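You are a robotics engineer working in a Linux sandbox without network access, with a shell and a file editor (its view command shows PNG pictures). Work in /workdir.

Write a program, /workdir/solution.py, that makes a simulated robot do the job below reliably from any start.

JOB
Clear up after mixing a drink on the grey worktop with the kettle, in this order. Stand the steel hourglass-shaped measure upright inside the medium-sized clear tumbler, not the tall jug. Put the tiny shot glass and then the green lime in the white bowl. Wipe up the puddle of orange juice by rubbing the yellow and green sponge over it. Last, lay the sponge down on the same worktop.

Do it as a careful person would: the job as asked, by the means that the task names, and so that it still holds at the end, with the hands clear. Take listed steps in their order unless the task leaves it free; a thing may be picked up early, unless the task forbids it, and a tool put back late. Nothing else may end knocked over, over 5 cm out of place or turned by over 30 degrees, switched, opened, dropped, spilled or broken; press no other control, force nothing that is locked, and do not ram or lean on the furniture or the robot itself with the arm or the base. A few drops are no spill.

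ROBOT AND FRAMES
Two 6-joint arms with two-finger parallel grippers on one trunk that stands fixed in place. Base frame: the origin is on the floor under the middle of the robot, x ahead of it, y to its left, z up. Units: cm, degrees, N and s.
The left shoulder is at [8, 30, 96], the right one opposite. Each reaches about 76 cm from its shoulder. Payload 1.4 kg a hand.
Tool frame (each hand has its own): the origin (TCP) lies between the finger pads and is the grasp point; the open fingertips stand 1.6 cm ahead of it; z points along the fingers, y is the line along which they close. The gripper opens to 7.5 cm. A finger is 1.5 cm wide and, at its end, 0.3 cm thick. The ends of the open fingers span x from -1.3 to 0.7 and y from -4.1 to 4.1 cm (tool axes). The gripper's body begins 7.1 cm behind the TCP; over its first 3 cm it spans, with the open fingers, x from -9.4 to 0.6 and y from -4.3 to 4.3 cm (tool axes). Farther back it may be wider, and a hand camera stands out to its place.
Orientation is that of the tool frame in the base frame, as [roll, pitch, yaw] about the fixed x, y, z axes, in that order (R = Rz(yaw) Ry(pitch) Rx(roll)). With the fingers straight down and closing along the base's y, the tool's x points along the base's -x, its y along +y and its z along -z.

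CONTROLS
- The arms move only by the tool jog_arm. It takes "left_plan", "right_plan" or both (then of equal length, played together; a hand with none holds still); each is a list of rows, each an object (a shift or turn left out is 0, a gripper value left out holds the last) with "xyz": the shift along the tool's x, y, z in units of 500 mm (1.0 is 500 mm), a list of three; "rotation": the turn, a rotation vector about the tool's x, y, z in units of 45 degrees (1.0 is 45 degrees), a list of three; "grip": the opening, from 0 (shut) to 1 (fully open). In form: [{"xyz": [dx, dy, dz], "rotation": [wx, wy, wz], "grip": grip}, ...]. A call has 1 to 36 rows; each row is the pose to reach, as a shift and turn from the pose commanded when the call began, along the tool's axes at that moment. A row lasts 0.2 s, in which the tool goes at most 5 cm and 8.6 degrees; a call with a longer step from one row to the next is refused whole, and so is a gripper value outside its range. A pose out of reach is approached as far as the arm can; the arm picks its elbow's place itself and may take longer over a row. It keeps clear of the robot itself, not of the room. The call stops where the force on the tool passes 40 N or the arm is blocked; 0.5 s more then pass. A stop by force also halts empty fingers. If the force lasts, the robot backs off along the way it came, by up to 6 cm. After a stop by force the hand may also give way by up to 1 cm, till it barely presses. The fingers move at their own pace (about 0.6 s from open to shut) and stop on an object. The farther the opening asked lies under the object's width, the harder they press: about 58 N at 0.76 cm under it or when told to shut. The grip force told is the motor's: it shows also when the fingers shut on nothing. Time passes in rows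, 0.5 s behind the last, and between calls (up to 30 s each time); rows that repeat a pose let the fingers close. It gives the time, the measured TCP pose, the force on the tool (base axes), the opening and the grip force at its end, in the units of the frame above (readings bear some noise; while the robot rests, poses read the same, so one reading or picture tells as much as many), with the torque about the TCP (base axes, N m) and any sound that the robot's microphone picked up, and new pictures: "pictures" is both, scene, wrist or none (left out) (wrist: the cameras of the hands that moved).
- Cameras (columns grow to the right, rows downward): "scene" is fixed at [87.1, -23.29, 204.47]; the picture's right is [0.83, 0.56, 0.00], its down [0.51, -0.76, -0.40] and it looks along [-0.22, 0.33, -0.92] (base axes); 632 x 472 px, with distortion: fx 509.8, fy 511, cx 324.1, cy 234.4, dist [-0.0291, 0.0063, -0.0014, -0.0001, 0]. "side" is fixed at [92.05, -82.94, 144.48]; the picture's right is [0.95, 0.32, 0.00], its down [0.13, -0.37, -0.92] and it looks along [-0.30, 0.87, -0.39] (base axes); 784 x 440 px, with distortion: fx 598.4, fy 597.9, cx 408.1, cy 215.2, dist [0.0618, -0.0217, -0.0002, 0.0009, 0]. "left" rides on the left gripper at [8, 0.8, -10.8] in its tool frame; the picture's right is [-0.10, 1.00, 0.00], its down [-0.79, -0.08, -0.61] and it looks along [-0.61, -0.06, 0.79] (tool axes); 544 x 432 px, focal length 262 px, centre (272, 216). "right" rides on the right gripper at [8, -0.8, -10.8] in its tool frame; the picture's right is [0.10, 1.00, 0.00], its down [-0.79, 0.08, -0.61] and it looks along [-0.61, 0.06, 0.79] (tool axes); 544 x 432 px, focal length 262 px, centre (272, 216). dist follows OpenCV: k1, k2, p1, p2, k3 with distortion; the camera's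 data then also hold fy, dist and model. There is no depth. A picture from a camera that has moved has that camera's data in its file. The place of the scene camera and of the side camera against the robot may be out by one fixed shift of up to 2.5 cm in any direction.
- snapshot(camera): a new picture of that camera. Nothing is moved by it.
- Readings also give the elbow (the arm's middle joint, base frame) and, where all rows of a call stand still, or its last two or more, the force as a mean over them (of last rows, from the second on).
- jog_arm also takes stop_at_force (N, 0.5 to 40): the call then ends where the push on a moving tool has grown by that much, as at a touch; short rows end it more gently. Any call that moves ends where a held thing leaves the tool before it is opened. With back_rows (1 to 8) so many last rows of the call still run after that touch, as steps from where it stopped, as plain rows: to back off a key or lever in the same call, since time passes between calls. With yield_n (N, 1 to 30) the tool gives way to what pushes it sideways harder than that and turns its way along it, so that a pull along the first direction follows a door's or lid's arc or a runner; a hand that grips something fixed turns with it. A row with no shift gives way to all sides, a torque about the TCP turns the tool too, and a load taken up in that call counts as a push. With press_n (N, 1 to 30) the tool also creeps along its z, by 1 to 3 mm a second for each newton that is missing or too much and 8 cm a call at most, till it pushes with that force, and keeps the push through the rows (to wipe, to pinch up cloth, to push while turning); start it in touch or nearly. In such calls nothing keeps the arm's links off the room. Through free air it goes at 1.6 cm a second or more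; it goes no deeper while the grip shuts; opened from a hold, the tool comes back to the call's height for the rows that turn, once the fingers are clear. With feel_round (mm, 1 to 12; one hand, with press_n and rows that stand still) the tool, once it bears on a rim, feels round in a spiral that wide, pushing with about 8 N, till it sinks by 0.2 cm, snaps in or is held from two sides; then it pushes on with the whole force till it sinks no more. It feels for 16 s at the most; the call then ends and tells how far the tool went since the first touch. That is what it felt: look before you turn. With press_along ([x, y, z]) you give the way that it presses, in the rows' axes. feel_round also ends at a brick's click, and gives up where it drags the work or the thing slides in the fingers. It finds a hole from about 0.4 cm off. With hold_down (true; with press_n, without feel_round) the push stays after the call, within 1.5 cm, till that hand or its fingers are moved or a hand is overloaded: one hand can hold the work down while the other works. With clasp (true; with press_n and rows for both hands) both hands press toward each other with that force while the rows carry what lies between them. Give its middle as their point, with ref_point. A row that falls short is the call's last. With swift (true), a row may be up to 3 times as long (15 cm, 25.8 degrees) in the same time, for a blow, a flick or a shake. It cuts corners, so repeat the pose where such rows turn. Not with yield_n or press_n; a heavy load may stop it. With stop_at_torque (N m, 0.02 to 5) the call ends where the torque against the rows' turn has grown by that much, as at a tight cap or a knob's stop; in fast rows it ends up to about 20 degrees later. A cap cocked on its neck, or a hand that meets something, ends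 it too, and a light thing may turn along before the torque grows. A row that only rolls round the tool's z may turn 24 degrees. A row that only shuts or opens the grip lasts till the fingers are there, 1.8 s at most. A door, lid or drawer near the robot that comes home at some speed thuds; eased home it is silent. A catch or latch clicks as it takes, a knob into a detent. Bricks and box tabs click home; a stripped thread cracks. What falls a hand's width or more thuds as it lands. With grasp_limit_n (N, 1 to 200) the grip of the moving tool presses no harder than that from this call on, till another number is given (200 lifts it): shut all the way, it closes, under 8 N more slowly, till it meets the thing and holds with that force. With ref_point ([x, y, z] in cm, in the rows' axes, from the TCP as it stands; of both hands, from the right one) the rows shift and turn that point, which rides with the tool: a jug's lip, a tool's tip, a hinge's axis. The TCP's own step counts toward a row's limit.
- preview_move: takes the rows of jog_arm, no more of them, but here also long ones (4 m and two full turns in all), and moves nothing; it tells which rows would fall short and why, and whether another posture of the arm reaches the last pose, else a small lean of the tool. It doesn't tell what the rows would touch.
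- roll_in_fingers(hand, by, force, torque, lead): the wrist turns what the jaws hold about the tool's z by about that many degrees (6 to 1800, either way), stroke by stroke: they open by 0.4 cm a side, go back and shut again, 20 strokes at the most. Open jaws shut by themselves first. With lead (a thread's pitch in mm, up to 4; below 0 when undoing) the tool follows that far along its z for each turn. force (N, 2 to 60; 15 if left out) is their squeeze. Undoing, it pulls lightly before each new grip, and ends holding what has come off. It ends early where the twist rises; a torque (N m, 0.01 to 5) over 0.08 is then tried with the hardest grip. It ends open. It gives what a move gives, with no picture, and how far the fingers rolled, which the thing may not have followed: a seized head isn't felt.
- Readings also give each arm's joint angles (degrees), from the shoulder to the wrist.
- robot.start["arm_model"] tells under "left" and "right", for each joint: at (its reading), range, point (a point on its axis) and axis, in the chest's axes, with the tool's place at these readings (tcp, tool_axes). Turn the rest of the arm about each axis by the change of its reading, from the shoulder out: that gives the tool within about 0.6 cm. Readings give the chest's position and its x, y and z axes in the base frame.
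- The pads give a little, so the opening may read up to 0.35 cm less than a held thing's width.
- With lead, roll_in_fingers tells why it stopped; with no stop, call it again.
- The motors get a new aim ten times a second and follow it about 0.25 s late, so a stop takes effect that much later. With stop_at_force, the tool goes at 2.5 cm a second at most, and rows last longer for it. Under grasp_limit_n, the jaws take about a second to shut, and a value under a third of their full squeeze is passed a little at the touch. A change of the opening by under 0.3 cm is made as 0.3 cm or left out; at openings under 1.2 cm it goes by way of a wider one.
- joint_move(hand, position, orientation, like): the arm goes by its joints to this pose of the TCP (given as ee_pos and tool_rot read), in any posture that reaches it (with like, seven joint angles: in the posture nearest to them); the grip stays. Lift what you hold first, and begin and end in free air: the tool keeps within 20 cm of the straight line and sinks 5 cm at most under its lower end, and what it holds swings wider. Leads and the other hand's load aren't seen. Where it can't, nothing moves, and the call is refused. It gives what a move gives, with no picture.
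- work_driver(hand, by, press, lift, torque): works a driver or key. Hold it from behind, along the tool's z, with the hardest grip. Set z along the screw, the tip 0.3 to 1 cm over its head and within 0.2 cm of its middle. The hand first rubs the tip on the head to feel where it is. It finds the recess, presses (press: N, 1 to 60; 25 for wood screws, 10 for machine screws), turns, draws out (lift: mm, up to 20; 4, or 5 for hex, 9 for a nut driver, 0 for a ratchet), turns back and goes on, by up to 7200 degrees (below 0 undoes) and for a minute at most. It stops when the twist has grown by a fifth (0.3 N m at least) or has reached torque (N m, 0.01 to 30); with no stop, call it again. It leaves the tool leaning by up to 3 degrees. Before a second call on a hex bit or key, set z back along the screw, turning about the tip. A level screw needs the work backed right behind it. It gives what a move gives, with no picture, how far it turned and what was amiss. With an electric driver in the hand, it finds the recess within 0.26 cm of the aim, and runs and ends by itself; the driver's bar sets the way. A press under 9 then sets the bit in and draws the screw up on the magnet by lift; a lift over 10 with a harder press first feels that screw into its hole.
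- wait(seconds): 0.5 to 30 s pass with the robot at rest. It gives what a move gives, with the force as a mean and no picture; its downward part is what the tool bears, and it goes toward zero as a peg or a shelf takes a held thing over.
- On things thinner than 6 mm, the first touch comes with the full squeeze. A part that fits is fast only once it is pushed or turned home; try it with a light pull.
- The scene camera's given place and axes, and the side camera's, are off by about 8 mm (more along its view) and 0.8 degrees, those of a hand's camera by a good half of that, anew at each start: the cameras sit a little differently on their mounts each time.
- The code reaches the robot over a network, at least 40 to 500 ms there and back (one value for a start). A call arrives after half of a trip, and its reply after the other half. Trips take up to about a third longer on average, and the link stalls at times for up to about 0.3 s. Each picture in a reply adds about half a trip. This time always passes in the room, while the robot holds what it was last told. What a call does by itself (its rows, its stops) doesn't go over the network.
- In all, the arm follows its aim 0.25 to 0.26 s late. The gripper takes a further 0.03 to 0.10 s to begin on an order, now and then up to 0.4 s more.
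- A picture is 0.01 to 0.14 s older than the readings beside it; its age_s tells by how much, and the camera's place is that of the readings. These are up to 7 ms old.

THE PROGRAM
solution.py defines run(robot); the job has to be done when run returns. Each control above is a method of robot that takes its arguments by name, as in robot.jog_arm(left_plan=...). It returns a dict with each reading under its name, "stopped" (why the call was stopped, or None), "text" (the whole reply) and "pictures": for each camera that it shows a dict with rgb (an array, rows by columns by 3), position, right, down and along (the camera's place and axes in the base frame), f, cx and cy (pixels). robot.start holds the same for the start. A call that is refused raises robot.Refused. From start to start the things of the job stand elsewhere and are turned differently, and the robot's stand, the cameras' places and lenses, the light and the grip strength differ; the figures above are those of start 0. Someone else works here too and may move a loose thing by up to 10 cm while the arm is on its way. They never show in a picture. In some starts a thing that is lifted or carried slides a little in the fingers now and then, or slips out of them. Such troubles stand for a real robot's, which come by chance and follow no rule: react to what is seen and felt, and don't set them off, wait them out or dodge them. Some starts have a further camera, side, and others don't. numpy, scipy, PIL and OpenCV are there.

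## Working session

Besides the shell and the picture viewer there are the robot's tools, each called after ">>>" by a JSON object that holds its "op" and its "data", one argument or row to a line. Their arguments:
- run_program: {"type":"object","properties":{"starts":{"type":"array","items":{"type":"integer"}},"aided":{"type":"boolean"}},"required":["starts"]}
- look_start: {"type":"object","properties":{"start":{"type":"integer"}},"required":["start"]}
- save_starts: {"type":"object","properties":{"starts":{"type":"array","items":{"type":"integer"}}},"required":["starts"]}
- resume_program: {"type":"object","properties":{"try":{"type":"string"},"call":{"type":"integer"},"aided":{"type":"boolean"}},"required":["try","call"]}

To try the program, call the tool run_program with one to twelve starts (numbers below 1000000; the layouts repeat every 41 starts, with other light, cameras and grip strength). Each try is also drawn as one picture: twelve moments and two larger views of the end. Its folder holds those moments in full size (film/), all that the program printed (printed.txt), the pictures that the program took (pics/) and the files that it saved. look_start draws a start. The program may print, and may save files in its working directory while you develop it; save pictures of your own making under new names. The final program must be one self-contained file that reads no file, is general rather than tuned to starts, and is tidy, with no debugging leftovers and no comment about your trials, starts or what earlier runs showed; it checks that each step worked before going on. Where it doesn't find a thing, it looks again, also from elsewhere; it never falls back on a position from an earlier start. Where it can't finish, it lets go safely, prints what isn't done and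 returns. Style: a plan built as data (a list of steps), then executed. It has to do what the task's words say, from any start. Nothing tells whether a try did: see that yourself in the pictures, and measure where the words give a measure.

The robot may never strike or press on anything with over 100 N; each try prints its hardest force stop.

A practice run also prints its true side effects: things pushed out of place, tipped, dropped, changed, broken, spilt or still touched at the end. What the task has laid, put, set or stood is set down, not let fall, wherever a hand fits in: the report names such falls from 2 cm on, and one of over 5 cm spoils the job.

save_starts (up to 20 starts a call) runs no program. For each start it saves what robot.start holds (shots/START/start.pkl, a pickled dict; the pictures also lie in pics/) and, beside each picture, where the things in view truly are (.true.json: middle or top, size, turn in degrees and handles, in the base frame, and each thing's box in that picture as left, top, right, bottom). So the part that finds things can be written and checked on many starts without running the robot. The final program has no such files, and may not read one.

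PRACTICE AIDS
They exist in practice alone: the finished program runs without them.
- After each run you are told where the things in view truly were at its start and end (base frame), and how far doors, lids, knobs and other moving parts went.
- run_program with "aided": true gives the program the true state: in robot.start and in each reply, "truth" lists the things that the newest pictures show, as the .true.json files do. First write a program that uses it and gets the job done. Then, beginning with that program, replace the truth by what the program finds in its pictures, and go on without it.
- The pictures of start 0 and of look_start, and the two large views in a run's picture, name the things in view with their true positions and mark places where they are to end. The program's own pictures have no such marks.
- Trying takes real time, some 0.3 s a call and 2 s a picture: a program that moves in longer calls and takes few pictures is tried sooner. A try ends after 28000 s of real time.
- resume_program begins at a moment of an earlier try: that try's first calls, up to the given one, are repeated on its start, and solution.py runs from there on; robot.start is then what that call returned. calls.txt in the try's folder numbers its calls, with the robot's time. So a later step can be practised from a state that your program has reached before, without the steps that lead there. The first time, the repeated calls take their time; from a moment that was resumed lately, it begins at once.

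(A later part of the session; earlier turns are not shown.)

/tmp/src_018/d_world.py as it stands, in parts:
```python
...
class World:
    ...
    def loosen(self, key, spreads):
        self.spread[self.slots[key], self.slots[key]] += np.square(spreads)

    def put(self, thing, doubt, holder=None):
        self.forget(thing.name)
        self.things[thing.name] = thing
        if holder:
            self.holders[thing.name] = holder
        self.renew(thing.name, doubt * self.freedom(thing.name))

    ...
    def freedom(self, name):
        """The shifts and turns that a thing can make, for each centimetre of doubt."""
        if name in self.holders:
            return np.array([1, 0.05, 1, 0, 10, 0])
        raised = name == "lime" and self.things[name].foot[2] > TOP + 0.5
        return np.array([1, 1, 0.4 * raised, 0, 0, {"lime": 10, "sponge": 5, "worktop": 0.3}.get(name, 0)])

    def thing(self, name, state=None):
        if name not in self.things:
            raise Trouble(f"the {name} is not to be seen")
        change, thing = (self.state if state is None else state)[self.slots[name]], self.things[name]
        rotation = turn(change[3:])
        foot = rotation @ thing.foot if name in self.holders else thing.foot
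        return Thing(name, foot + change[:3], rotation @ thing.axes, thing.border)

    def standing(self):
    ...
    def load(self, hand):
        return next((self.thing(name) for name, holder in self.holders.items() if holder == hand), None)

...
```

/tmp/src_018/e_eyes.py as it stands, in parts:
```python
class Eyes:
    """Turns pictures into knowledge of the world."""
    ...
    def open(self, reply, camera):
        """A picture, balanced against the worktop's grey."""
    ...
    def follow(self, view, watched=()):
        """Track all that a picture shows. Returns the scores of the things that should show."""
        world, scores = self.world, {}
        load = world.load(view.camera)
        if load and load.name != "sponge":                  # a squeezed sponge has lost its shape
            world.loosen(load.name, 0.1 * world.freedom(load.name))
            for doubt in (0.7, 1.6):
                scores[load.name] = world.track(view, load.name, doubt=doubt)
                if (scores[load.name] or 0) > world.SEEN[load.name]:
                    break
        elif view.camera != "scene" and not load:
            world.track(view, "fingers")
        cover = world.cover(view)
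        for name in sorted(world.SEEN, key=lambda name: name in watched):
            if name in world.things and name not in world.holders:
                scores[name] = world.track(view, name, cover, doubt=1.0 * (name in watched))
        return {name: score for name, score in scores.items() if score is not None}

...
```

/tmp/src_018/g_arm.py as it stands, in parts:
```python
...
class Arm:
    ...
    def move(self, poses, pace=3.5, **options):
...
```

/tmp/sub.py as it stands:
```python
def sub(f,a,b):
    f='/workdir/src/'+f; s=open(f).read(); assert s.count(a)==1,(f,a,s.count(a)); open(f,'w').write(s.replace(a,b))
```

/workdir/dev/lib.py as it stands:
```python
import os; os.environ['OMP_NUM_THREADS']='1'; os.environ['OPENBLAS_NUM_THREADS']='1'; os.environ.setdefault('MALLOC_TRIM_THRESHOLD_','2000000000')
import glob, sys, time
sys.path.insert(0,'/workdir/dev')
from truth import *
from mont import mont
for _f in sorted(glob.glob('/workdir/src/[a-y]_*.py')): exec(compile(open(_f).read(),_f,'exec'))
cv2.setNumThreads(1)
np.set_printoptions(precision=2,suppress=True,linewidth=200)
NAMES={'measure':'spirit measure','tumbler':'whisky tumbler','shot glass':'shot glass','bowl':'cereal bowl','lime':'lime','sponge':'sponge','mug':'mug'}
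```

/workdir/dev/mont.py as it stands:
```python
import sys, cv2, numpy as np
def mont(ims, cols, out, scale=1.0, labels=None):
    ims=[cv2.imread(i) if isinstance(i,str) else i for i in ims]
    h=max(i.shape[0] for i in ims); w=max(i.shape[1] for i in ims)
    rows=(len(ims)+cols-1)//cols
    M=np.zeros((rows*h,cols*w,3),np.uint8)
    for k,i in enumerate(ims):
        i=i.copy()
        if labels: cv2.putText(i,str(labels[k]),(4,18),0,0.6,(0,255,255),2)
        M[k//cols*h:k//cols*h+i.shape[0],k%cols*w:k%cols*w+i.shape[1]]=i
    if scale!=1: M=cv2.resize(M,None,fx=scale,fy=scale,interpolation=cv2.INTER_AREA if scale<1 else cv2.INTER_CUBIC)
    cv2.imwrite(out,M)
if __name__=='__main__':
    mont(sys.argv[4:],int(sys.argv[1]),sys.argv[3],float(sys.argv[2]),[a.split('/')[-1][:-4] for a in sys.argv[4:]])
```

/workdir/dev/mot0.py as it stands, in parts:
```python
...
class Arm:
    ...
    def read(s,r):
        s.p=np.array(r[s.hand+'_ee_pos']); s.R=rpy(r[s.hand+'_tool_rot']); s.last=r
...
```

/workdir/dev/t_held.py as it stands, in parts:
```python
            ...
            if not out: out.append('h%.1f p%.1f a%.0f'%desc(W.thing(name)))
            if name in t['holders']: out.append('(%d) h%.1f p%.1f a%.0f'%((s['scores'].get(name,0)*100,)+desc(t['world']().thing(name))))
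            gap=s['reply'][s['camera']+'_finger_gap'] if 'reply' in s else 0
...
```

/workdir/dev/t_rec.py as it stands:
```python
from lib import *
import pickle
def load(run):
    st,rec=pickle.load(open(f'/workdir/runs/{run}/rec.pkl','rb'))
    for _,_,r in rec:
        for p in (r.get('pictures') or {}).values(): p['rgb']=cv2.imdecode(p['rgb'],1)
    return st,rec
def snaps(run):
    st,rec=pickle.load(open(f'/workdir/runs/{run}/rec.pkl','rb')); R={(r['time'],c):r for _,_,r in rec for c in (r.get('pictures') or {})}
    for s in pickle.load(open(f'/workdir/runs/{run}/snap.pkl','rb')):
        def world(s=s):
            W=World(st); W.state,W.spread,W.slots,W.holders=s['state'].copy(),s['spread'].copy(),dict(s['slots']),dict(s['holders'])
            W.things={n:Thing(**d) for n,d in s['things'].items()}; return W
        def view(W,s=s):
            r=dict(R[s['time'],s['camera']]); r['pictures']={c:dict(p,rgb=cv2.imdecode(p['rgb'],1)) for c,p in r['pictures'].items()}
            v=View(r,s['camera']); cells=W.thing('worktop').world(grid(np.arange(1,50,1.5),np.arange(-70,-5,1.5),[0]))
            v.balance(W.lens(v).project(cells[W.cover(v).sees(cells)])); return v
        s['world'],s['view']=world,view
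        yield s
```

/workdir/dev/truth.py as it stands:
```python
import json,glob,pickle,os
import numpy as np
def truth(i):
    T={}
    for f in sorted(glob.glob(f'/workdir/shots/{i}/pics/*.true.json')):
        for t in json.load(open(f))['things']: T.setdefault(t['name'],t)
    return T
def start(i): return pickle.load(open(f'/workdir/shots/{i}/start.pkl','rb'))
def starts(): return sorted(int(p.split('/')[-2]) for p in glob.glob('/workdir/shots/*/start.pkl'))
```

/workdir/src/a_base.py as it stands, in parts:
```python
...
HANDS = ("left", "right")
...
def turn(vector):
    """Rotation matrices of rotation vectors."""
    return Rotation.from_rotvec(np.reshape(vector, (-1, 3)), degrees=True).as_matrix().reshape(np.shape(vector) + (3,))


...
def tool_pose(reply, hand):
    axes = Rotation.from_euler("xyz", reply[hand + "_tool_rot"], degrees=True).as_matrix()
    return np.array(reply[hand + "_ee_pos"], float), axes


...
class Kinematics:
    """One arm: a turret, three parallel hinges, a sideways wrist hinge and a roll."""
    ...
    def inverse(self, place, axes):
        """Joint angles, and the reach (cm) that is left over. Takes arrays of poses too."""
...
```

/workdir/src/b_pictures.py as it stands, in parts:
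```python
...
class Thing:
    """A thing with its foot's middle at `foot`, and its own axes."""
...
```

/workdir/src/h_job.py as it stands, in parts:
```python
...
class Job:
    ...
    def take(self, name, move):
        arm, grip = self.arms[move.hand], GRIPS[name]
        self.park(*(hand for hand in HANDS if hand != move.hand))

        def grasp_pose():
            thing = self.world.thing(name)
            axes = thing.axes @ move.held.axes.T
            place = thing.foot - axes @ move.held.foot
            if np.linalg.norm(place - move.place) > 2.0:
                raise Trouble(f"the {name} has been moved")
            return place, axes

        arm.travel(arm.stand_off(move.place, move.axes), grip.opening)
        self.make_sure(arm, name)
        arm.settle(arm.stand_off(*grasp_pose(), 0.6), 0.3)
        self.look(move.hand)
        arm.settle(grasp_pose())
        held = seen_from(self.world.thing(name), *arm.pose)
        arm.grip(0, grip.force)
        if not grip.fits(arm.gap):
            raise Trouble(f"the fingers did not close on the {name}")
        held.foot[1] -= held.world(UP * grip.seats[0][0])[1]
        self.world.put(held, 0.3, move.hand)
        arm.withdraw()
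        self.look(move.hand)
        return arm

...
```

View /workdir/v/m.png

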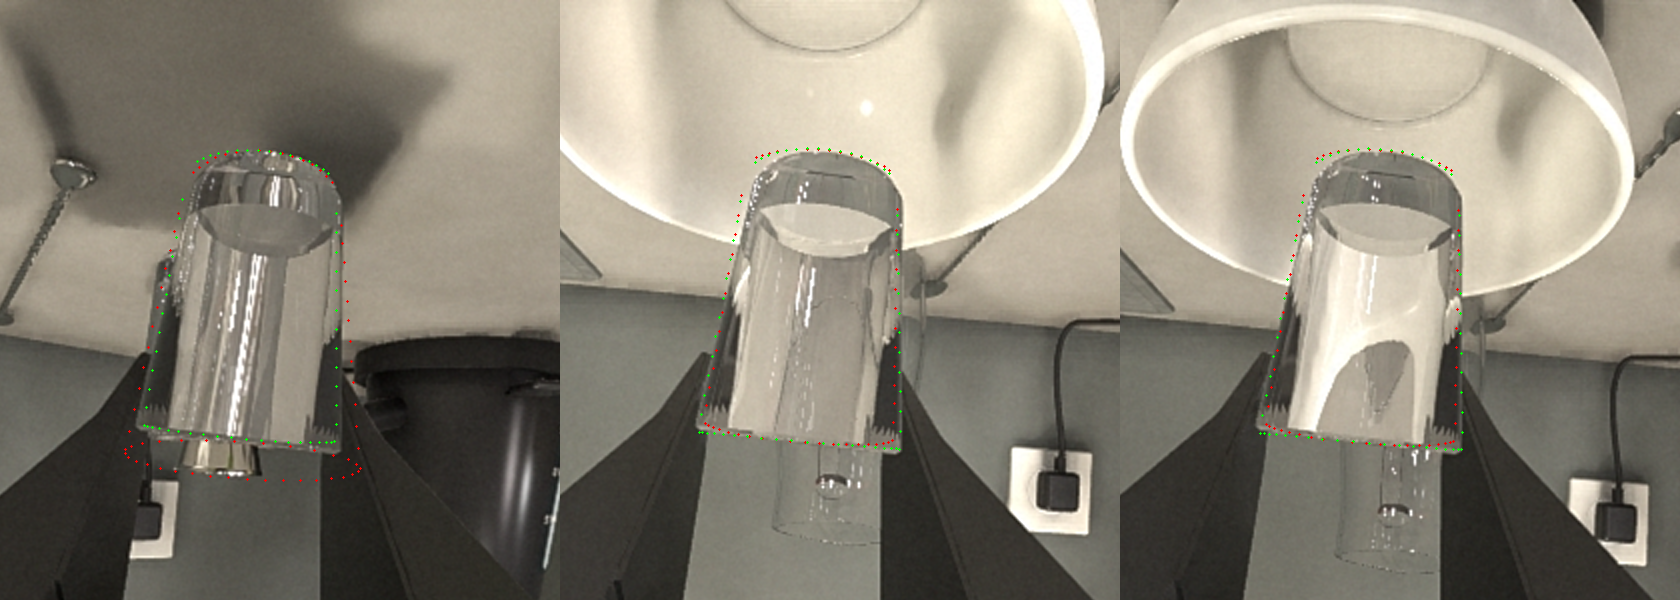

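```bash
cd /workdir; grep -E "^ *(4[4-9]|5[0-9]|6[0-3]) |==" runs/019_start36/log.txt | sed -n '7,30p' | cut -c1-150; echo; grep -E "^ *(7[6-9]|8[0-9]|9[01]) " runs/019_start38/log.txt | cut -c1-150; echo;  grep -E "^ *(7[0-9]|8[0-5]) " runs/019_start29/log.txt | cut -c1-150; echo; grep -E "^ *(7[0-9]|8[0-9]) " runs/019_start91/log.txt | cut -c1-150; cd dev; python3 t_lime.py 019 | cut -c1-200
```

```text
== take shot glass 
 44 t126 r to [48.6 19.6 98.5] L55 err [0.5 -1.0 2.7] mm [0.2 -0.1 -0.0] F [-5.9 -9.3 -1.8] gap 6.81 
 46 t129 r to [49.1 20.2 95.5] L55 err [0.4 0.8 -1.0] mm [-0.0 -0.2 0.2] F [-11.0 -11.6 -3.4] gap 6.81 
 47 grip 35 {'grip': 0.0} gaps 4.97 4.51 0.0 32.2 
 48 t133 r to [47.7 18.4 101.1] L53 err [-1.1 -3.2 -17.0] mm [-1.6 1.5 -0.4] F [4.6 6.6 1.1] gap 4.51 
== set_down  
 50 t139 r to [61.1 -4.6 104.0] L52 err [-0.3 -1.7 -0.5] mm [-0.6 0.5 -0.1] F [-2.2 -0.4 -1.5] gap 4.44 
 53 t143 r to [61.1 -4.6 104.0] L53 err [0.7 -0.7 -2.7] mm [-0.1 0.3 0.0] F [13.4 5.1 3.7] gap 4.44 
 55 t146 r to [61.1 -4.6 104.0] L53 err [-1.2 0.2 -0.5] mm [-0.0 0.1 -0.0] F [-3.6 -1.4 -2.9] gap 4.44 
 56 t148 r to [61.1 -4.6 98.7] L53 err [-0.4 0.9 -2.7] mm [-0.1 0.1 0.0] F [7.4 3.0 -0.2] gap 4.44 
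 57 t149 r to [61.1 -4.6 97.4] L53 err [-0.2 0.3 -3.9] mm [-0.1 -0.0 0.0] F [7.0 1.6 0.6] gap 4.44 
 58 t150 r to [61.1 -4.6 97.4] L53 err [-0.3 0.3 -3.6] mm [-0.1 -0.0 0.0] F [4.5 1.8 -1.8] gap 4.44 
 59 t151 r to [61.1 -4.6 97.4] L53 err [-0.8 -0.2 -3.9] mm [-0.1 0.1 -0.1] F [-1.6 -1.0 -3.7] gap 4.44 
 60 t152 r to [61.1 -4.6 96.1] L54 err [1.6 0.5 8.7] mm [0.3 -0.5 0.2] F [2.7 0.3 0.0] gap 4.44 
 61 grip  {'grip': 0.72} gaps 4.97 5.45 0.0 0.0 
 62 t156 r to [59.1 -5.6 102.7] L56 err [3.3 2.1 21.6] mm [1.2 -2.2 0.2] F [3.7 1.9 0.7] gap 5.45 
== survey
 63 t160 r to [28.0 -29.9 110.9] L46 err [-3.2 0.8 3.3] mm [0.2 -0.7 0.3] F [0.8 1.5 2.1] gap 5.45 
== take lime 
== set_down  
== survey
== take sponge 
== make_way  
== survey

 76 t196 r to [37.4 14.0 99.7] L39 err [-1.0 -1.4 -4.6] mm [-0.7 0.9 0.3] F [3.9 7.6 2.1] gap 4.18 
 78 t204 r to [61.1 -9.5 103.0] L49 err [-0.8 -0.7 -7.8] mm [-0.5 0.8 -0.2] F [7.6 3.3 2.5] gap 4.18 
 81 t209 r to [60.9 -9.5 103.0] L51 err [1.4 1.8 6.3] mm [0.3 -0.9 0.0] F [-0.2 0.5 -0.7] gap 4.18 
 83 t212 r to [60.9 -9.5 103.0] L50 err [-1.1 -0.2 2.5] mm [-0.1 -0.0 0.1] F [9.6 5.3 2.7] gap 4.18 
 84 t214 r to [61.2 -9.5 97.9] L44 err [2.9 1.2 10.5] mm [0.8 -1.8 0.1] F [-3.3 -1.4 0.0] gap 4.18 
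 85 t215 r to [61.3 -9.4 96.7] L42 err [5.1 1.9 7.5] mm [0.9 -1.7 -0.2] F [-7.6 -2.2 -2.8] gap 4.18 
 86 t216 r to [61.3 -9.4 96.7] L41 err [4.9 1.7 5.6] mm [0.7 -1.2 -0.2] F [-11.0 -4.5 -3.2] gap 4.18 
 87 t217 r to [61.3 -9.4 96.7] L41 err [5.0 1.9 3.2] mm [0.7 -1.1 -0.2] F [2.8 1.8 3.5] gap 4.18 
 88 t219 r to [61.3 -9.4 95.4] L38 err [-6.5 -2.6 -9.8] mm [-0.4 1.8 -0.1] F [1.1 0.4 0.2] gap 4.18 
 89 grip  {'grip': 0.74} gaps 5.39 5.6 0.0 0.0 
 90 t223 r to [58.6 -10.3 100.8] L35 err [-9.6 -3.4 -18.9] mm [-1.5 3.7 0.3] F [-0.2 1.3 -2.5] gap 5.6 
 91 t227 r to [27.2 -29.8 110.1] L44 err [-4.7 -1.5 -2.7] mm [-0.7 0.5 0.1] F [0.7 0.7 2.3] gap 5.6 

 70 t166 l to [38.6 24.3 93.6] L45 err [1.2 0.2 0.5] mm [-0.0 0.3 -0.1] F [-0.5 -1.8 2.2] gap 6.93 
 71 grip 25 {'grip': 0.0} gaps 4.2 7.5 20.8 0.1 
 72 t171 l to [36.6 24.5 99.6] L45 err [-1.9 0.3 -1.3] mm [-0.1 0.1 0.2] F [1.2 0.8 -3.1] gap 4.16 
 74 t178 l to [61.3 -6.5 102.9] L70 err [-1.0 1.0 -2.7] mm [0.2 0.3 -0.1] F [-4.6 3.0 -0.8] gap 4.16 
 77 t181 l to [61.3 -6.5 102.8] L69 err [-0.0 -0.4 -15.0] mm [0.6 1.4 -0.0] F [4.9 -3.0 -0.4] gap 4.16 
 79 t184 l to [61.3 -6.5 102.9] L71 err [1.1 1.0 1.6] mm [0.2 -0.0 0.3] F [4.4 -1.2 -0.6] gap 4.16 
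 80 t185 l to [61.5 -6.7 98.4] L64 err [0.9 -1.4 6.7] mm [-0.3 -0.8 0.0] F [-7.4 4.8 -2.7] gap 4.16 
 81 t186 l to [61.6 -6.7 97.2] L63 err [1.6 -1.9 12.0] mm [-0.8 -1.6 0.0] F [-4.1 3.1 -0.4] gap 4.16 
 82 t187 l to [61.6 -6.7 97.2] L61 err [0.3 -0.7 1.2] mm [0.1 -0.1 -0.0] F [-6.0 3.9 -1.3] gap 4.16 
 83 t188 l to [61.6 -6.7 96.0] L61 err [-0.4 -0.7 -4.3] mm [0.2 0.1 -0.0] F [1.5 -0.8 2.3] gap 4.18 
 84 grip  {'grip': 0.74} gaps 5.57 7.5 0.1 0.0 
 85 t192 l to [59.4 -5.2 101.0] L60 err [0.9 -0.1 -8.2] mm [0.3 0.4 0.0] F [6.0 -4.1 0.9] gap 5.57 

 72 t182 l to [48.2 17.3 97.4] L45 err [1.0 -0.5 -2.2] mm [0.1 0.3 0.0] F [0.7 0.8 2.5] gap 6.97 
 74 t185 l to [48.9 16.9 94.2] L45 err [-0.5 0.3 0.7] mm [0.1 0.0 0.1] F [-0.3 1.6 1.9] gap 6.97 
 75 grip 25 {'grip': 0.0} gaps 4.2 5.38 22.0 0.1 
 76 t190 l to [47.1 17.9 100.2] L44 err [-0.9 0.1 -4.0] mm [0.4 0.7 -0.0] F [-0.3 -1.0 -4.0] gap 4.17 
 78 t196 l to [63.7 -4.2 103.3] L70 err [-0.4 1.2 3.1] mm [-0.1 -0.1 0.2] F [-2.8 2.1 -0.5] gap 4.17 
 81 t200 l to [63.8 -4.2 103.2] L69 err [-0.9 -0.2 2.0] mm [-0.0 0.1 -0.2] F [-2.5 2.0 -0.1] gap 4.17 
 83 t202 l to [63.8 -4.2 103.3] L69 err [-1.0 0.0 -2.7] mm [0.0 0.2 -0.2] F [-5.5 3.7 -2.0] gap 4.17 
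 84 t204 l to [64.1 -4.4 99.2] L62 err [1.8 -0.5 1.3] mm [-0.2 -0.6 0.1] F [-5.3 3.8 -0.8] gap 4.17 
 85 t205 l to [64.2 -4.5 98.1] L59 err [1.0 -0.4 1.0] mm [0.2 -0.0 0.1] F [-8.2 4.4 -2.5] gap 4.17 
 86 t206 l to [64.2 -4.5 97.1] L61 err [3.4 -2.3 8.5] mm [-0.7 -1.5 0.1] F [3.0 -0.4 2.1] gap 4.17 
 87 grip  {'grip': 0.74} gaps 5.58 5.38 0.0 0.1 
 88 t211 l to [62.5 -3.0 103.4] L61 err [0.1 -0.3 -4.2] mm [-0.1 -0.3 -0.0] F [7.1 -3.9 1.5] gap 5.58 
 89 t216 l to [27.5 30.1 110.9] L47 err [-2.0 -1.3 3.3] mm [-0.3 -0.9 -0.2] F [1.1 -0.8 0.8] gap 5.58 
019_start28 L44 centre h3.8 r3.1 ang-174 finger-bowl 0.4 (z1.4) finger-glass -0.3 lime-bowl -0.2 lime-glass -0.2 apart 4.8 glass r1.7 err [-0.2 0.6 -2.3]  c in hand [-0.23  0.01  0.06]
019_start29 L62 centre h5.1 r3.9 ang-175 finger-bowl 0.7 (z-12.0) finger-glass -0.1 lime-bowl 0.1 lime-glass 0.1 apart 5.1 glass r1.3 err [-0.4 -0.7 -4.3]  c in hand [-0.11 -0.02  0.47]
019_start31 L54 centre h4.7 r3.5 ang173 finger-bowl 0.8 (z1.4) finger-glass -0.0 lime-bowl 0.1 lime-glass -0.2 apart 4.8 glass r1.4 err [-1.4 -0.7 1.6]  c in hand [-0.28 -0.01  0.32]
019_start33 L49 centre h3.8 r3.3 ang-177 finger-bowl 0.6 (z1.4) finger-glass -0.3 lime-bowl -0.2 lime-glass -0.3 apart 4.6 glass r1.4 err [-3.2 -1.4 -6.7]  c in hand [-0.22 -0.01  0.52]
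019_start36 L34 centre h4.2 r2.9 ang-2 finger-bowl 0.6 (z-3.6) finger-glass 1.2 lime-bowl 0.1 lime-glass -0.2 apart 4.9 glass r2.0 err [3.2 3.3 0.3]  c in hand [0.23 0.01 0.31]
019_start37 L53 centre h7.1 r4.8 ang172 finger-bowl 0.2 (z1.4) finger-glass 1.6 lime-bowl -0.2 lime-glass 0.6 apart 5.8 glass r1.0 err [7.9 2.3 21.6]  c in hand [ 0.04 -0.    0.11]
019_start38 L38 centre h3.3 r2.6 ang176 finger-bowl 0.5 (z1.4) finger-glass -0.3 lime-bowl -0.2 lime-glass -0.6 apart 4.3 glass r1.7 err [-6.5 -2.6 -9.8]  c in hand [-0.25  0.    0.39]
019_start39 L53 centre h4.5 r3.7 ang170 finger-bowl 0.2 (z1.4) finger-glass -0.0 lime-bowl -0.1 lime-glass -0.2 apart 4.7 glass r1.4 err [0.4 0.4 0.8]  c in hand [ 0.1  -0.   -0.15]
019_start73 L39 centre h4.4 r3.5 ang-177 finger-bowl 0.9 (z1.4) finger-glass 0.6 lime-bowl -0.1 lime-glass -0.1 apart 4.9 glass r1.4 err [-1.9 -0.2 -0.8]  c in hand [ 0.06 -0.02  0.46]
019_start76 L27 centre h4.2 r3.1 ang-3 finger-bowl 0.9 (z-3.6) finger-glass 1.0 lime-bowl 0.1 lime-glass -0.1 apart 4.9 glass r1.8 err [1.9 0.4 1.3]  c in hand [ 0.31 -0.01  0.02]
019_start87 L48 centre h5.4 r3.5 ang-4 finger-bowl 0.2 (z-1.9) finger-glass 2.6 lime-bowl 0.3 lime-glass 0.1 apart 5.2 glass r1.7 err [3.5 1.1 0.4]  c in hand [ 0.02 -0.    1.08]
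019_start91 L62 centre h6.5 r3.5 ang43 finger-bowl 0.2 (z-1.3) finger-glass 1.1 lime-bowl 0.8 lime-glass -0.3 apart 4.7 glass r1.5 err [3.4 -2.3 8.5]  c in hand [ 0.06 -0.    1.1 ]
```

```bash
cd /workdir; grep -l "lost its load\|did not close\|SOUND\|leaves\|left the" runs/*/log.txt; grep -h "lost its load\|did not close\|SOUND\|left the" runs/*/log.txt | cut -c1-150 | sort | uniq -c; ls runs | wc -l; cat > dev/t_fric.py <<'E'
from lib import *
import pickle
# commanded minus measured joints against the direction of the last motion, by run
for run in sorted(p.split('/')[-1] for a in sys.argv[1:] for p in glob.glob(f'/workdir/runs/{a}_*')):
    st,rec=pickle.load(open(f'/workdir/runs/{run}/rec.pkl','rb')); out=[]
    for h in HANDS:
        K=Kinematics(st,h); cmd=tool_pose(st,h); last=K.inverse(*cmd)[0]; rows=[]
        for n,k,r in rec:
            plan=k.get(h+'_plan')
            if not plan or 'rotation' not in plan[-1]: continue
            ps=[(cmd[0]+cmd[1]@np.array(x['xyz'])*50,cmd[1]@turn(np.array(x['rotation'])*45)) for x in plan]; cmd=ps[-1]
            if r['stopped']: cmd=tool_pose(r,h); continue
            q=K.inverse(*tool_pose(r,h))[0]; c=K.inverse(*cmd)[0]
            rows.append(np.r_[c-q,q-last,r[h+'_grasp_force']>2]); last=q
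        R=np.array(rows)
        if len(R)<20: continue
        s=[]
        for j in range(6):
            m=abs(R[:,6+j])>0.5; e=R[m,j]; w=np.sign(R[m,6+j]); f=(np.median(e[w>0])-np.median(e[w<0]))/2; b=(np.median(e[w>0])+np.median(e[w<0]))/2
            s.append(f'{f:.2f}/{b:+.1f}~{np.median(abs(e-b-f*w)):.2f}')
        print(run[4:].ljust(8),h[0],len(R),' '.join(s))
E
cd dev; python3 t_fric.py 019
```

```text
runs/005_start12/log.txt
runs/011_start4/log.txt
runs/015_start17/log.txt
      1    SOUND heard: thud
      1 !! TROUBLE the fingers did not close on the measure
      1 !! TROUBLE the fingers did not close on the sponge
73
start28  l 41 0.21/-0.0~0.09 0.53/+0.1~0.24 0.45/-0.2~0.24 0.31/-0.1~0.21 0.20/-0.1~0.12 0.12/-0.1~0.14
start28  r 32 0.18/+0.0~0.06 0.75/-0.3~0.26 0.41/-0.1~0.24 0.51/-0.2~0.35 0.36/+0.2~0.10 0.22/+0.0~0.07
start29  l 45 0.19/-0.1~0.07 0.75/-0.2~0.28 0.45/-0.2~0.30 0.39/-0.3~0.27 0.17/-0.1~0.16 0.13/-0.1~0.11
start29  r 27 0.11/+0.2~0.10 0.48/+0.2~0.20 0.40/-0.2~0.24 0.25/+0.0~0.09 0.18/+0.2~0.26 0.34/+0.1~0.14
start31  l 43 0.15/+0.0~0.10 0.57/+0.0~0.29 0.58/-0.2~0.42 0.26/-0.2~0.21 0.30/-0.0~0.16 0.33/-0.0~0.20
start31  r 41 0.27/-0.1~0.09 0.57/+0.0~0.31 0.44/-0.1~0.32 0.30/-0.1~0.28 0.28/-0.0~0.16 0.41/+0.1~0.12
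start33  l 30 0.21/+0.0~0.08 0.51/-0.1~0.16 0.44/-0.1~0.14 0.25/-0.1~0.20 0.21/+0.1~0.13 0.24/-0.0~0.13
start33  r 43 0.18/+0.1~0.06 0.68/-0.1~0.28 0.34/-0.1~0.23 0.35/+0.0~0.18 0.31/+0.0~0.18 0.18/+0.0~0.17
start36  r 56 0.21/+0.1~0.14 0.56/-0.0~0.25 0.42/+0.0~0.25 0.38/-0.1~0.17 0.25/+0.1~0.24 0.26/-0.0~0.16
start37  r 58 0.10/+0.0~0.10 0.45/+0.1~0.30 0.45/-0.1~0.19 0.32/-0.1~0.23 0.25/-0.0~0.13 0.28/+0.0~0.18
start38  l 33 0.08/+0.1~0.15 0.67/-0.1~0.31 0.54/-0.2~0.28 0.28/-0.1~0.34 0.07/+0.1~0.12 0.21/-0.0~0.18
start38  r 44 0.25/-0.0~0.13 0.41/+0.1~0.23 0.35/-0.0~0.11 0.44/-0.0~0.24 0.28/-0.0~0.15 0.32/+0.0~0.11
start39  l 30 0.17/-0.0~0.09 0.66/-0.0~0.20 0.53/-0.2~0.21 0.31/-0.2~0.21 0.16/-0.1~0.12 0.29/+0.0~0.11
start39  r 43 0.27/-0.0~0.11 0.64/-0.1~0.24 0.39/-0.1~0.21 0.39/-0.1~0.18 0.26/-0.1~0.09 0.17/-0.1~0.14
start73  r 55 0.11/+0.1~0.10 0.51/+0.2~0.28 0.46/-0.3~0.29 0.31/+0.0~0.22 0.28/+0.1~0.17 0.18/-0.1~0.08
start76  l 20 0.25/+0.0~0.06 0.46/+0.1~0.16 0.41/+0.0~0.15 0.29/-0.3~0.33 0.17/-0.0~0.19 0.38/+0.1~0.04
start76  r 60 0.15/+0.1~0.15 0.64/+0.1~0.24 0.45/-0.2~0.32 0.22/-0.0~0.28 0.24/+0.1~0.16 0.28/+0.1~0.14
start87  l 34 0.18/+0.0~0.06 0.72/+0.0~0.30 0.51/-0.2~0.37 0.45/-0.2~0.24 0.25/+0.1~0.17 0.19/-0.0~0.12
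start87  r 56 0.19/+0.0~0.13 0.60/-0.1~0.30 0.36/-0.1~0.39 0.28/-0.2~0.40 0.24/+0.1~0.21 0.26/+0.0~0.14
start91  l 55 0.19/+0.0~0.09 0.53/-0.0~0.27 0.45/+0.1~0.35 0.37/-0.2~0.30 0.20/+0.1~0.18 0.24/-0.0~0.07
```

```bash
cd /tmp && python3 - <<'E'
from sub import sub
sub('d_world.py','''        if name in self.holders:
            return np.array([1, 0.05, 1, 0, 10, 0])
''','''        if name in self.holders:             # it slides mainly along its own upright axis
            return np.array([0.3, 0.04, 1, 0, 5, 0])
''')
sub('d_world.py','''        rotation = turn(change[3:])
        foot = rotation @ thing.foot if name in self.holders else thing.foot
        return Thing(name, foot + change[:3], rotation @ thing.axes, thing.border)
''','''        rotation, foot = turn(change[3:]), thing.foot + change[:3]
        if name in self.holders:
            closing, upright = np.array([0, 1, 0]), thing.axes[:, 2]
            foot = rotation @ (thing.foot + change[:3] @ [np.cross(closing, upright), closing, upright])
        return Thing(name, foot, rotation @ thing.axes, thing.border)
''')
sub('e_eyes.py','''            world.loosen(load.name, 0.1 * world.freedom(load.name))
            for doubt in (0.7, 1.6):''','''            world.loosen(load.name, 0.15 * world.freedom(load.name))
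            for doubt in (1.0, 2.0):''')
sub('h_job.py','self.world.put(held, 0.3, move.hand)','self.world.put(held, 0.6, move.hand)')
E
cd /workdir && ./build.sh && cd dev && cat > t_held2.py <<'E'
from t_rec import *
def desc(L):
    a=L.axes[:,2]; e=np.cross([0,1,0],a); 
    return -L.foot@a, L.foot@e, np.degrees(np.arctan2(a[0],-a[2]))
name=sys.argv[1].replace('_',' '); slide=float(os.environ.get('SLIDE',0))
for run in sorted(p.split('/')[-1] for a in sys.argv[2:] for p in glob.glob(f'/workdir/runs/{a}_*')):
    out=[]; W=None
    for s in snaps(run):
        if name not in s['holders']: W=None
        elif s['camera']==s['holders'][name]:
            V=s['world'](); v=s['view'](V)
            if W is None:
                W=V; T=W.things[name]; T.foot=T.foot+slide*T.axes[:,2]; W.put(T,0.6,s['camera']); out.append('| h%.1f p%.1f a%.0f'%desc(W.thing(name))); E=Eyes(W)
            W.SEEN_=W.SEEN
            for n in list(W.things):
                if n not in (name,): W.things.pop(n)
            sc=E.follow(v)
            out.append('(%d) h%.1f p%.1f a%.0f'%((sc.get(name,0)*100,)+desc(W.thing(name))))
    if out: print(run[:3],run[9:],' > '.join(out[:6]))
E
sed -i '1a import os' t_held2.py; export MALLOC_TRIM_THRESHOLD_=2000000000 MALLOC_MMAP_THRESHOLD_=2000000000; python3 t_held2.py shot_glass 018 019 > /tmp/a.txt & SLIDE=1.5 python3 t_held2.py shot_glass 018 019 > /tmp/b.txt; wait; paste /tmp/a.txt <(cut -d'>' -f2- /tmp/b.txt)
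```

```text
1868 solution.py
018 14 | h4.6 p-0.1 a-45 > (67) h4.4 p0.2 a-45 > (64) h4.4 p0.2 a-44 > (60) h4.4 p0.2 a-44	 (58) h4.2 p-0.2 a-43 > (61) h4.4 p0.1 a-43 > (60) h4.4 p0.1 a-44
018 15 | h4.5 p0.1 a-45 > (64) h4.6 p-0.0 a-45 > (70) h4.6 p-0.1 a-45 > (71) h4.6 p-0.1 a-45	 (52) h4.4 p-0.1 a-48 > (69) h4.5 p-0.2 a-48 > (71) h4.6 p-0.1 a-45
018 17 | h4.5 p-0.1 a-40 > (50) h4.3 p0.1 a-39 > (61) h4.3 p-0.0 a-39 > (59) h4.3 p-0.0 a-40	 (51) h4.3 p0.0 a-38 > (61) h4.3 p-0.0 a-39 > (59) h4.3 p-0.1 a-40
018 18 | h5.2 p0.2 a-58 > (47) h4.9 p-0.2 a-62 > (54) h4.7 p-0.1 a-62 > (67) h4.8 p-0.1 a-63	 (54) h4.7 p0.2 a-59 > (58) h4.7 p0.1 a-60 > (65) h4.8 p-0.0 a-61
018 19 | h4.5 p-0.1 a-50 > (57) h3.8 p-0.2 a-48 > (67) h3.9 p-0.3 a-48 > (66) h3.9 p-0.3 a-49	 (53) h3.9 p-0.2 a-49 > (71) h3.9 p-0.2 a-50 > (66) h3.9 p-0.3 a-50
018 20 | h4.7 p-0.1 a-53 > (51) h4.2 p-0.1 a-52 > (61) h4.2 p-0.1 a-52 > (62) h4.2 p-0.1 a-52	 (50) h4.2 p-0.1 a-52 > (61) h4.2 p-0.1 a-53 > (62) h4.2 p-0.1 a-52
018 23 | h4.4 p-0.0 a-55 > (58) h4.0 p-0.3 a-57 > (62) h4.0 p-0.3 a-56 > (37) h4.1 p-0.4 a-57	 (58) h4.0 p-0.3 a-56 > (62) h4.0 p-0.3 a-56 > (37) h4.1 p-0.4 a-56
018 24 | h4.4 p0.2 a-52 > (54) h4.4 p-0.1 a-54 > (64) h4.4 p-0.3 a-53 > (59) h4.4 p-0.3 a-53	 (53) h4.5 p-0.0 a-56 > (64) h4.4 p-0.2 a-53 > (59) h4.4 p-0.2 a-54
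018 26 | h4.5 p0.2 a-45 > (56) h4.3 p0.1 a-44 > (65) h4.3 p0.1 a-45 > (64) h4.3 p0.1 a-45	 (56) h4.2 p-0.0 a-45 > (67) h4.3 p0.1 a-45 > (66) h4.3 p0.1 a-45
018 27 | h4.7 p-0.1 a-45 > (52) h3.8 p-0.3 a-43 > (64) h3.9 p-0.3 a-43 > (59) h3.9 p-0.3 a-43	 (57) h4.0 p-0.1 a-47 > (57) h4.0 p-0.1 a-47 > (63) h4.0 p-0.1 a-46
018 30 | h4.5 p0.1 a-50 > (58) h4.3 p-0.2 a-48 > (63) h4.4 p-0.2 a-49 > (62) h4.4 p-0.2 a-49	 (49) h4.4 p-0.1 a-51 > (63) h4.4 p-0.1 a-51 > (59) h4.5 p-0.0 a-51
018 50 | h5.8 p0.7 a-65 > (52) h6.1 p0.4 a-66 > (41) h6.0 p0.3 a-64 > (45) h6.0 p0.2 a-62	 (44) h6.1 p0.4 a-65 > (41) h6.0 p0.4 a-65 > (45) h6.0 p0.3 a-63
019 28 | h4.7 p-0.1 a-40 > (60) h4.8 p-0.2 a-40 > (53) h4.8 p-0.3 a-41 > (54) h4.7 p-0.4 a-40	 (60) h4.7 p-0.2 a-40 > (54) h4.8 p-0.3 a-40 > (55) h4.7 p-0.4 a-40
019 29 | h4.7 p0.2 a-50 > (53) h4.1 p0.3 a-47 > (46) h4.1 p0.2 a-46 > (48) h4.2 p0.2 a-45	 (50) h4.1 p0.3 a-47 > (48) h4.1 p0.2 a-46 > (48) h4.2 p0.2 a-46
019 31 | h4.6 p-0.0 a-45 > (65) h4.5 p0.1 a-44 > (53) h4.5 p0.1 a-43 > (53) h4.5 p0.1 a-45	 (65) h4.3 p-0.1 a-46 > (50) h4.5 p0.1 a-46 > (56) h4.5 p0.2 a-46
019 33 | h4.5 p0.0 a-50 > (62) h4.0 p0.0 a-49 > (60) h4.0 p-0.0 a-49 > (61) h4.0 p-0.1 a-49	 (62) h4.1 p0.1 a-49 > (60) h4.0 p-0.0 a-50 > (61) h4.0 p-0.1 a-50
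019 36 | h4.4 p-0.1 a-55 > (49) h4.2 p-0.3 a-54 > (60) h4.2 p-0.3 a-54 > (60) h4.2 p-0.3 a-53	 (47) h4.2 p-0.3 a-55 > (61) h4.3 p-0.3 a-55 > (62) h4.2 p-0.3 a-55
019 37 | h4.0 p0.1 a-52 > (34) h4.6 p0.5 a-49 > (57) h5.5 p0.2 a-55 > (62) h5.5 p0.2 a-54	 (18) h2.5 p0.1 a-52 > (21) h2.5 p0.1 a-52 > (59) h5.6 p0.5 a-57
019 38 | h5.4 p0.1 a-55 > (56) h5.1 p0.0 a-56 > (54) h5.1 p-0.0 a-56 > (46) h5.1 p-0.0 a-56	 (61) h5.1 p0.1 a-56 > (54) h5.2 p0.0 a-56 > (46) h5.1 p0.0 a-57
019 39 | h4.4 p0.1 a-50 > (61) h4.1 p-0.0 a-51 > (46) h4.2 p0.0 a-52 > (59) h4.2 p-0.0 a-51	 (62) h4.1 p-0.0 a-51 > (46) h4.2 p0.0 a-52 > (59) h4.2 p-0.0 a-51
019 73 | h4.5 p0.0 a-45 > (55) h4.5 p-0.1 a-43 > (58) h4.5 p-0.2 a-44 > (54) h4.5 p-0.2 a-43	 (45) h4.5 p-0.1 a-44 > (58) h4.5 p-0.1 a-44 > (54) h4.5 p-0.2 a-43
019 76 | h3.5 p0.0 a-44 > (53) h3.4 p0.2 a-40 > (58) h3.5 p0.2 a-42 > (29) h3.5 p0.2 a-42	 (59) h3.3 p0.0 a-36 > (53) h3.5 p0.2 a-41 > (25) h3.5 p0.2 a-41
019 87 | h5.9 p0.8 a-65 > (52) h6.2 p0.6 a-67 > (52) h6.2 p0.6 a-66 > (55) h6.1 p0.5 a-65	 (36) h6.3 p0.4 a-69 > (44) h6.2 p0.5 a-67 > (48) h6.2 p0.5 a-66
019 91 | h6.1 p0.8 a-65 > (49) h5.9 p0.5 a-65 > (56) h5.8 p0.4 a-64 > (48) h5.8 p0.4 a-64	 (49) h5.9 p0.5 a-65 > (57) h5.8 p0.4 a-64 > (48) h5.8 p0.4 a-64
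```

```bash
cd /workdir/dev; export MALLOC_TRIM_THRESHOLD_=2000000000 MALLOC_MMAP_THRESHOLD_=2000000000; for n in measure lime; do python3 t_held2.py $n 018 019 > /tmp/a.txt & SLIDE=1.2 python3 t_held2.py $n 018 019 > /tmp/b.txt; wait; paste <(cut -d'>' -f1-3 /tmp/a.txt) <(cut -d'>' -f2-3 /tmp/b.txt); done
```

```text
018 14 | h7.7 p-0.0 a-45 > (63) h7.6 p-0.1 a-45 > (64) h7.7 p0.0 a-45 	 (66) h7.4 p-0.1 a-47 > (64) h7.6 p0.1 a-46 
018 15 | h7.8 p0.1 a-50 > (57) h7.7 p0.1 a-49 > (65) h7.7 p0.0 a-49 	 (57) h7.6 p0.0 a-50 > (65) h7.6 p0.0 a-50 
018 17 | h7.7 p0.0 a-62 > (53) h7.7 p0.0 a-61 > (67) h7.7 p0.0 a-60 	 (50) h7.7 p0.1 a-62 > (64) h7.7 p0.1 a-61 
018 18 | h7.7 p0.0 a-60 > (67) h7.6 p-0.1 a-58 > (61) h7.6 p-0.1 a-58 	 (67) h7.6 p-0.1 a-59 > (61) h7.6 p-0.1 a-58 
018 19 | h7.7 p0.0 a-60 > (72) h7.6 p0.1 a-59 > (63) h7.6 p0.1 a-59 	 (72) h7.6 p0.1 a-59 > (63) h7.6 p0.1 a-59 
018 20 | h7.8 p0.0 a-45 > (56) h7.9 p0.1 a-46 > (62) h7.8 p0.0 a-45 	 (61) h7.7 p-0.1 a-46 > (64) h7.6 p0.0 a-47 
018 23 | h7.7 p-0.0 a-52 > (64) h7.6 p-0.1 a-51 > (55) h7.6 p-0.1 a-51 	 (65) h7.7 p-0.1 a-52 > (55) h7.6 p-0.1 a-52 
018 24 | h7.8 p-0.0 a-63 > (59) h7.8 p-0.1 a-62 > (62) h7.7 p-0.1 a-61 	 (59) h7.8 p-0.1 a-63 > (62) h7.7 p-0.1 a-62 
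018 26 | h7.9 p-0.1 a-60 > (68) h8.0 p-0.2 a-57 > (33) h7.9 p-0.1 a-58 	 (68) h8.0 p-0.1 a-58 > (33) h7.9 p-0.1 a-59 
018 27 | h7.7 p0.1 a-55 > (56) h7.7 p0.0 a-52 > (60) h7.7 p-0.0 a-52 	 (56) h7.7 p0.0 a-51 > (60) h7.7 p0.0 a-52 
018 30 | h7.7 p0.1 a-68 > (66) h7.7 p-0.0 a-68 > (64) h7.6 p0.1 a-67 	 (63) h7.7 p-0.0 a-67 > (64) h7.6 p0.0 a-67 
018 50 | h8.7 p0.0 a-73 > (66) h8.7 p-0.1 a-76 > (70) h8.7 p-0.1 a-76 	 (40) h8.5 p0.0 a-72 > (66) h8.5 p0.0 a-72 
019 28 | h7.7 p0.0 a-62 > (67) h7.7 p-0.0 a-60 > (65) h7.7 p0.0 a-61 	 (67) h7.7 p0.0 a-61 > (66) h7.7 p0.1 a-62 
019 29 | h7.9 p0.1 a-60 > (62) h7.9 p0.2 a-61 > (63) h7.8 p0.1 a-60 	 (62) h7.9 p0.2 a-62 > (63) h7.8 p0.2 a-60 
019 31 | h7.9 p0.0 a-55 > (62) h7.9 p0.1 a-53 > (66) h7.8 p0.1 a-54 	 (64) h7.9 p0.0 a-53 > (66) h7.8 p0.1 a-54 
019 33 | h7.6 p0.0 a-30 > (64) h7.8 p0.1 a-30 > (55) h7.8 p0.1 a-30 	 (64) h7.7 p0.1 a-30 > (55) h7.8 p0.1 a-30 
019 36 | h7.8 p0.1 a-55 > (68) h7.8 p0.1 a-56 > (67) h7.8 p-0.0 a-54 	 (70) h7.8 p0.1 a-56 > (67) h7.8 p-0.0 a-54 
019 37 | h8.3 p0.1 a-65 > (65) h8.4 p0.1 a-63 > (68) h8.4 p0.0 a-64 	 (41) h8.4 p0.1 a-63 > (67) h8.4 p0.0 a-64 
019 38 | h7.7 p-0.0 a-40 > (59) h7.5 p-0.2 a-40 > (37) h7.9 p-0.2 a-39 	 (59) h7.5 p-0.2 a-40 > (34) h7.9 p-0.2 a-39 
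019 39 | h7.8 p-0.1 a-40 > (61) h7.6 p-0.3 a-38 > (57) h7.5 p-0.3 a-38 	 (59) h7.5 p-0.2 a-39 > (56) h7.5 p-0.2 a-39 
019 73 | h7.8 p-0.0 a-62 > (62) h7.8 p-0.1 a-62 > (65) h7.8 p-0.1 a-62 	 (62) h7.8 p-0.0 a-63 > (65) h7.8 p-0.0 a-63 
019 76 | h7.7 p-0.0 a-65 > (66) h7.6 p-0.0 a-64 > (63) h7.6 p-0.0 a-65 	 (66) h7.6 p-0.0 a-65 > (63) h7.6 p0.0 a-65 
019 87 | h8.5 p0.0 a-73 > (65) h8.4 p-0.0 a-72 > (62) h8.3 p0.1 a-73 	 (66) h8.4 p-0.0 a-72 > (63) h8.3 p0.1 a-73 
019 91 | h8.6 p0.0 a-73 > (65) h8.4 p0.2 a-71 > (65) h8.4 p0.4 a-71 	 (65) h8.4 p0.2 a-71 > (65) h8.4 p0.4 a-71 
018 14 | h2.8 p0.3 a-40 > (53) h2.7 p0.4 a-42 > (51) h2.6 p0.4 a-41 	 (53) h2.7 p0.4 a-40 > (51) h2.6 p0.4 a-39 
018 15 | h2.8 p0.1 a-45 > (42) h2.8 p0.1 a-45 > (48) h2.7 p0.2 a-45 	 (38) h1.6 p0.1 a-45 > (48) h2.7 p0.1 a-44 
018 17 | h2.7 p0.2 a-40 > (51) h2.3 p0.1 a-39 > (50) h2.3 p0.2 a-39 	 (47) h2.3 p0.1 a-40 > (52) h2.3 p0.1 a-40 
018 18 | h3.3 p0.5 a-46 > (45) h3.0 p0.5 a-44 > (50) h3.1 p0.5 a-42 	 (45) h3.0 p0.5 a-45 > (49) h3.1 p0.5 a-43 
018 19 | h2.8 p0.0 a-35 > (60) h2.9 p0.1 a-35 > (53) h3.0 p0.2 a-35 	 (58) h2.9 p0.1 a-35 > (52) h3.0 p0.1 a-35 
018 20 | h2.7 p0.1 a-40 > (63) h2.6 p1.6 a-56 > (53) h2.4 p1.4 a-57 	 (38) h1.5 p0.1 a-40 > (53) h2.4 p0.4 a-41 
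018 23 | h3.2 p0.5 a-36 > (35) h3.2 p0.5 a-36 > (56) h3.0 p0.5 a-34 	 (37) h2.0 p0.5 a-36 > (56) h3.0 p0.5 a-35 
018 24 | h2.7 p0.2 a-35 > (43) h2.7 p0.2 a-35 > (45) h2.6 p0.3 a-37 	 (37) h1.5 p0.2 a-35 > (42) h1.5 p0.2 a-35 
018 26 | h2.6 p0.2 a-45 > (50) h2.6 p0.3 a-45 > (55) h2.5 p0.4 a-45 	 (45) h2.6 p0.3 a-44 > (55) h2.5 p0.4 a-49 
018 27 | h2.9 p0.0 a-45 > (51) h2.6 p0.0 a-45 > (48) h2.6 p0.1 a-45 	 (47) h2.5 p-0.0 a-45 > (48) h2.6 p0.1 a-47 
018 30 | h2.5 p0.1 a-26 > (48) h2.4 p-0.1 a-23 > (48) h2.5 p-0.0 a-23 	 (49) h2.3 p-0.2 a-25 > (47) h2.4 p-0.1 a-26 
018 50 | h2.6 p0.3 a-45 > (54) h2.5 p0.4 a-45 > (46) h2.5 p0.5 a-45 	 (55) h2.5 p0.4 a-45 > (46) h2.5 p0.4 a-45 
019 28 | h2.5 p0.1 a-45 > (58) h2.2 p0.0 a-44 > (50) h2.2 p0.2 a-45 	 (57) h2.2 p-0.0 a-44 > (51) h2.2 p0.2 a-47 
019 29 | h2.7 p0.0 a-45 > (64) h2.6 p0.3 a-46 > (58) h2.6 p0.3 a-46 	 (64) h2.6 p0.2 a-44 > (58) h2.6 p0.3 a-46 
019 31 | h2.4 p0.3 a-39 > (39) h2.4 p0.3 a-39 > (55) h2.4 p0.4 a-39 	 (37) h1.2 p0.3 a-39 > (55) h2.4 p0.3 a-40 
019 33 | h2.8 p0.2 a-50 > (46) h2.5 p0.3 a-50 > (46) h2.5 p0.4 a-51 	 (45) h2.5 p0.3 a-50 > (48) h2.5 p0.4 a-52 
019 36 | h2.9 p0.1 a-35 > (56) h2.7 p-0.0 a-34 > (50) h2.8 p0.0 a-34 	 (57) h2.7 p-0.1 a-35 > (50) h2.8 p-0.0 a-35 
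019 37 | h2.7 p0.2 a-50 > (55) h2.5 p0.1 a-49 > (52) h2.5 p0.1 a-49 	 (54) h2.5 p-0.0 a-51 > (53) h2.5 p0.0 a-51 
019 38 | h2.8 p0.1 a-40 > (58) h2.4 p0.2 a-40 > (48) h2.5 p0.4 a-40 	 (57) h2.4 p0.2 a-40 > (48) h2.5 p0.3 a-41 
019 39 | h2.7 p-0.0 a-40 > (50) h2.3 p-0.2 a-38 > (53) h2.3 p-0.2 a-38 	 (46) h2.3 p-0.3 a-40 > (53) h2.3 p-0.2 a-40 
019 73 | h2.7 p0.1 a-30 > (56) h2.8 p0.1 a-28 > (53) h2.8 p0.1 a-27 	 (54) h2.7 p-0.1 a-30 > (52) h2.7 p0.0 a-29 
019 76 | h2.7 p0.2 a-45 > (59) h2.7 p-0.1 a-44 > (54) h2.6 p-0.1 a-43 	 (56) h2.7 p-0.0 a-46 > (54) h2.7 p-0.0 a-46 
019 87 | h2.5 p0.1 a-45 > (53) h2.4 p0.1 a-46 > (57) h2.4 p0.2 a-47 	 (55) h2.4 p0.1 a-44 > (58) h2.4 p0.2 a-46 
019 91 | h3.3 p0.6 a-45 > (58) h3.2 p0.7 a-45 > (53) h3.2 p0.7 a-45 	 (62) h3.2 p0.6 a-44 > (52) h3.2 p0.7 a-44 
```

```bash
cd /workdir; python3 - <<'E'
import cv2,numpy as np,glob,re
ims=[]
for r in ('018_start20','018_start23','018_start24','018_start15'):
    L=open(f'runs/{r}/log.txt').read(); L=L[L.index('== take lime'):L.index('== take sponge')]
    ns=[int(m[1]) for m in re.finditer(r'#(\d+) (left|right) .*held',L)][:2]
    ims.append(np.vstack([cv2.resize(cv2.imread(glob.glob(f'runs/{r}/ov/{n:03d}_*')[0])[110:330,150:400],None,fx=1.8,fy=1.8,interpolation=cv2.INTER_CUBIC) for n in ns]))
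cv2.imwrite('v/m.png',np.hstack(ims))
E
```

```text
(no output)
```

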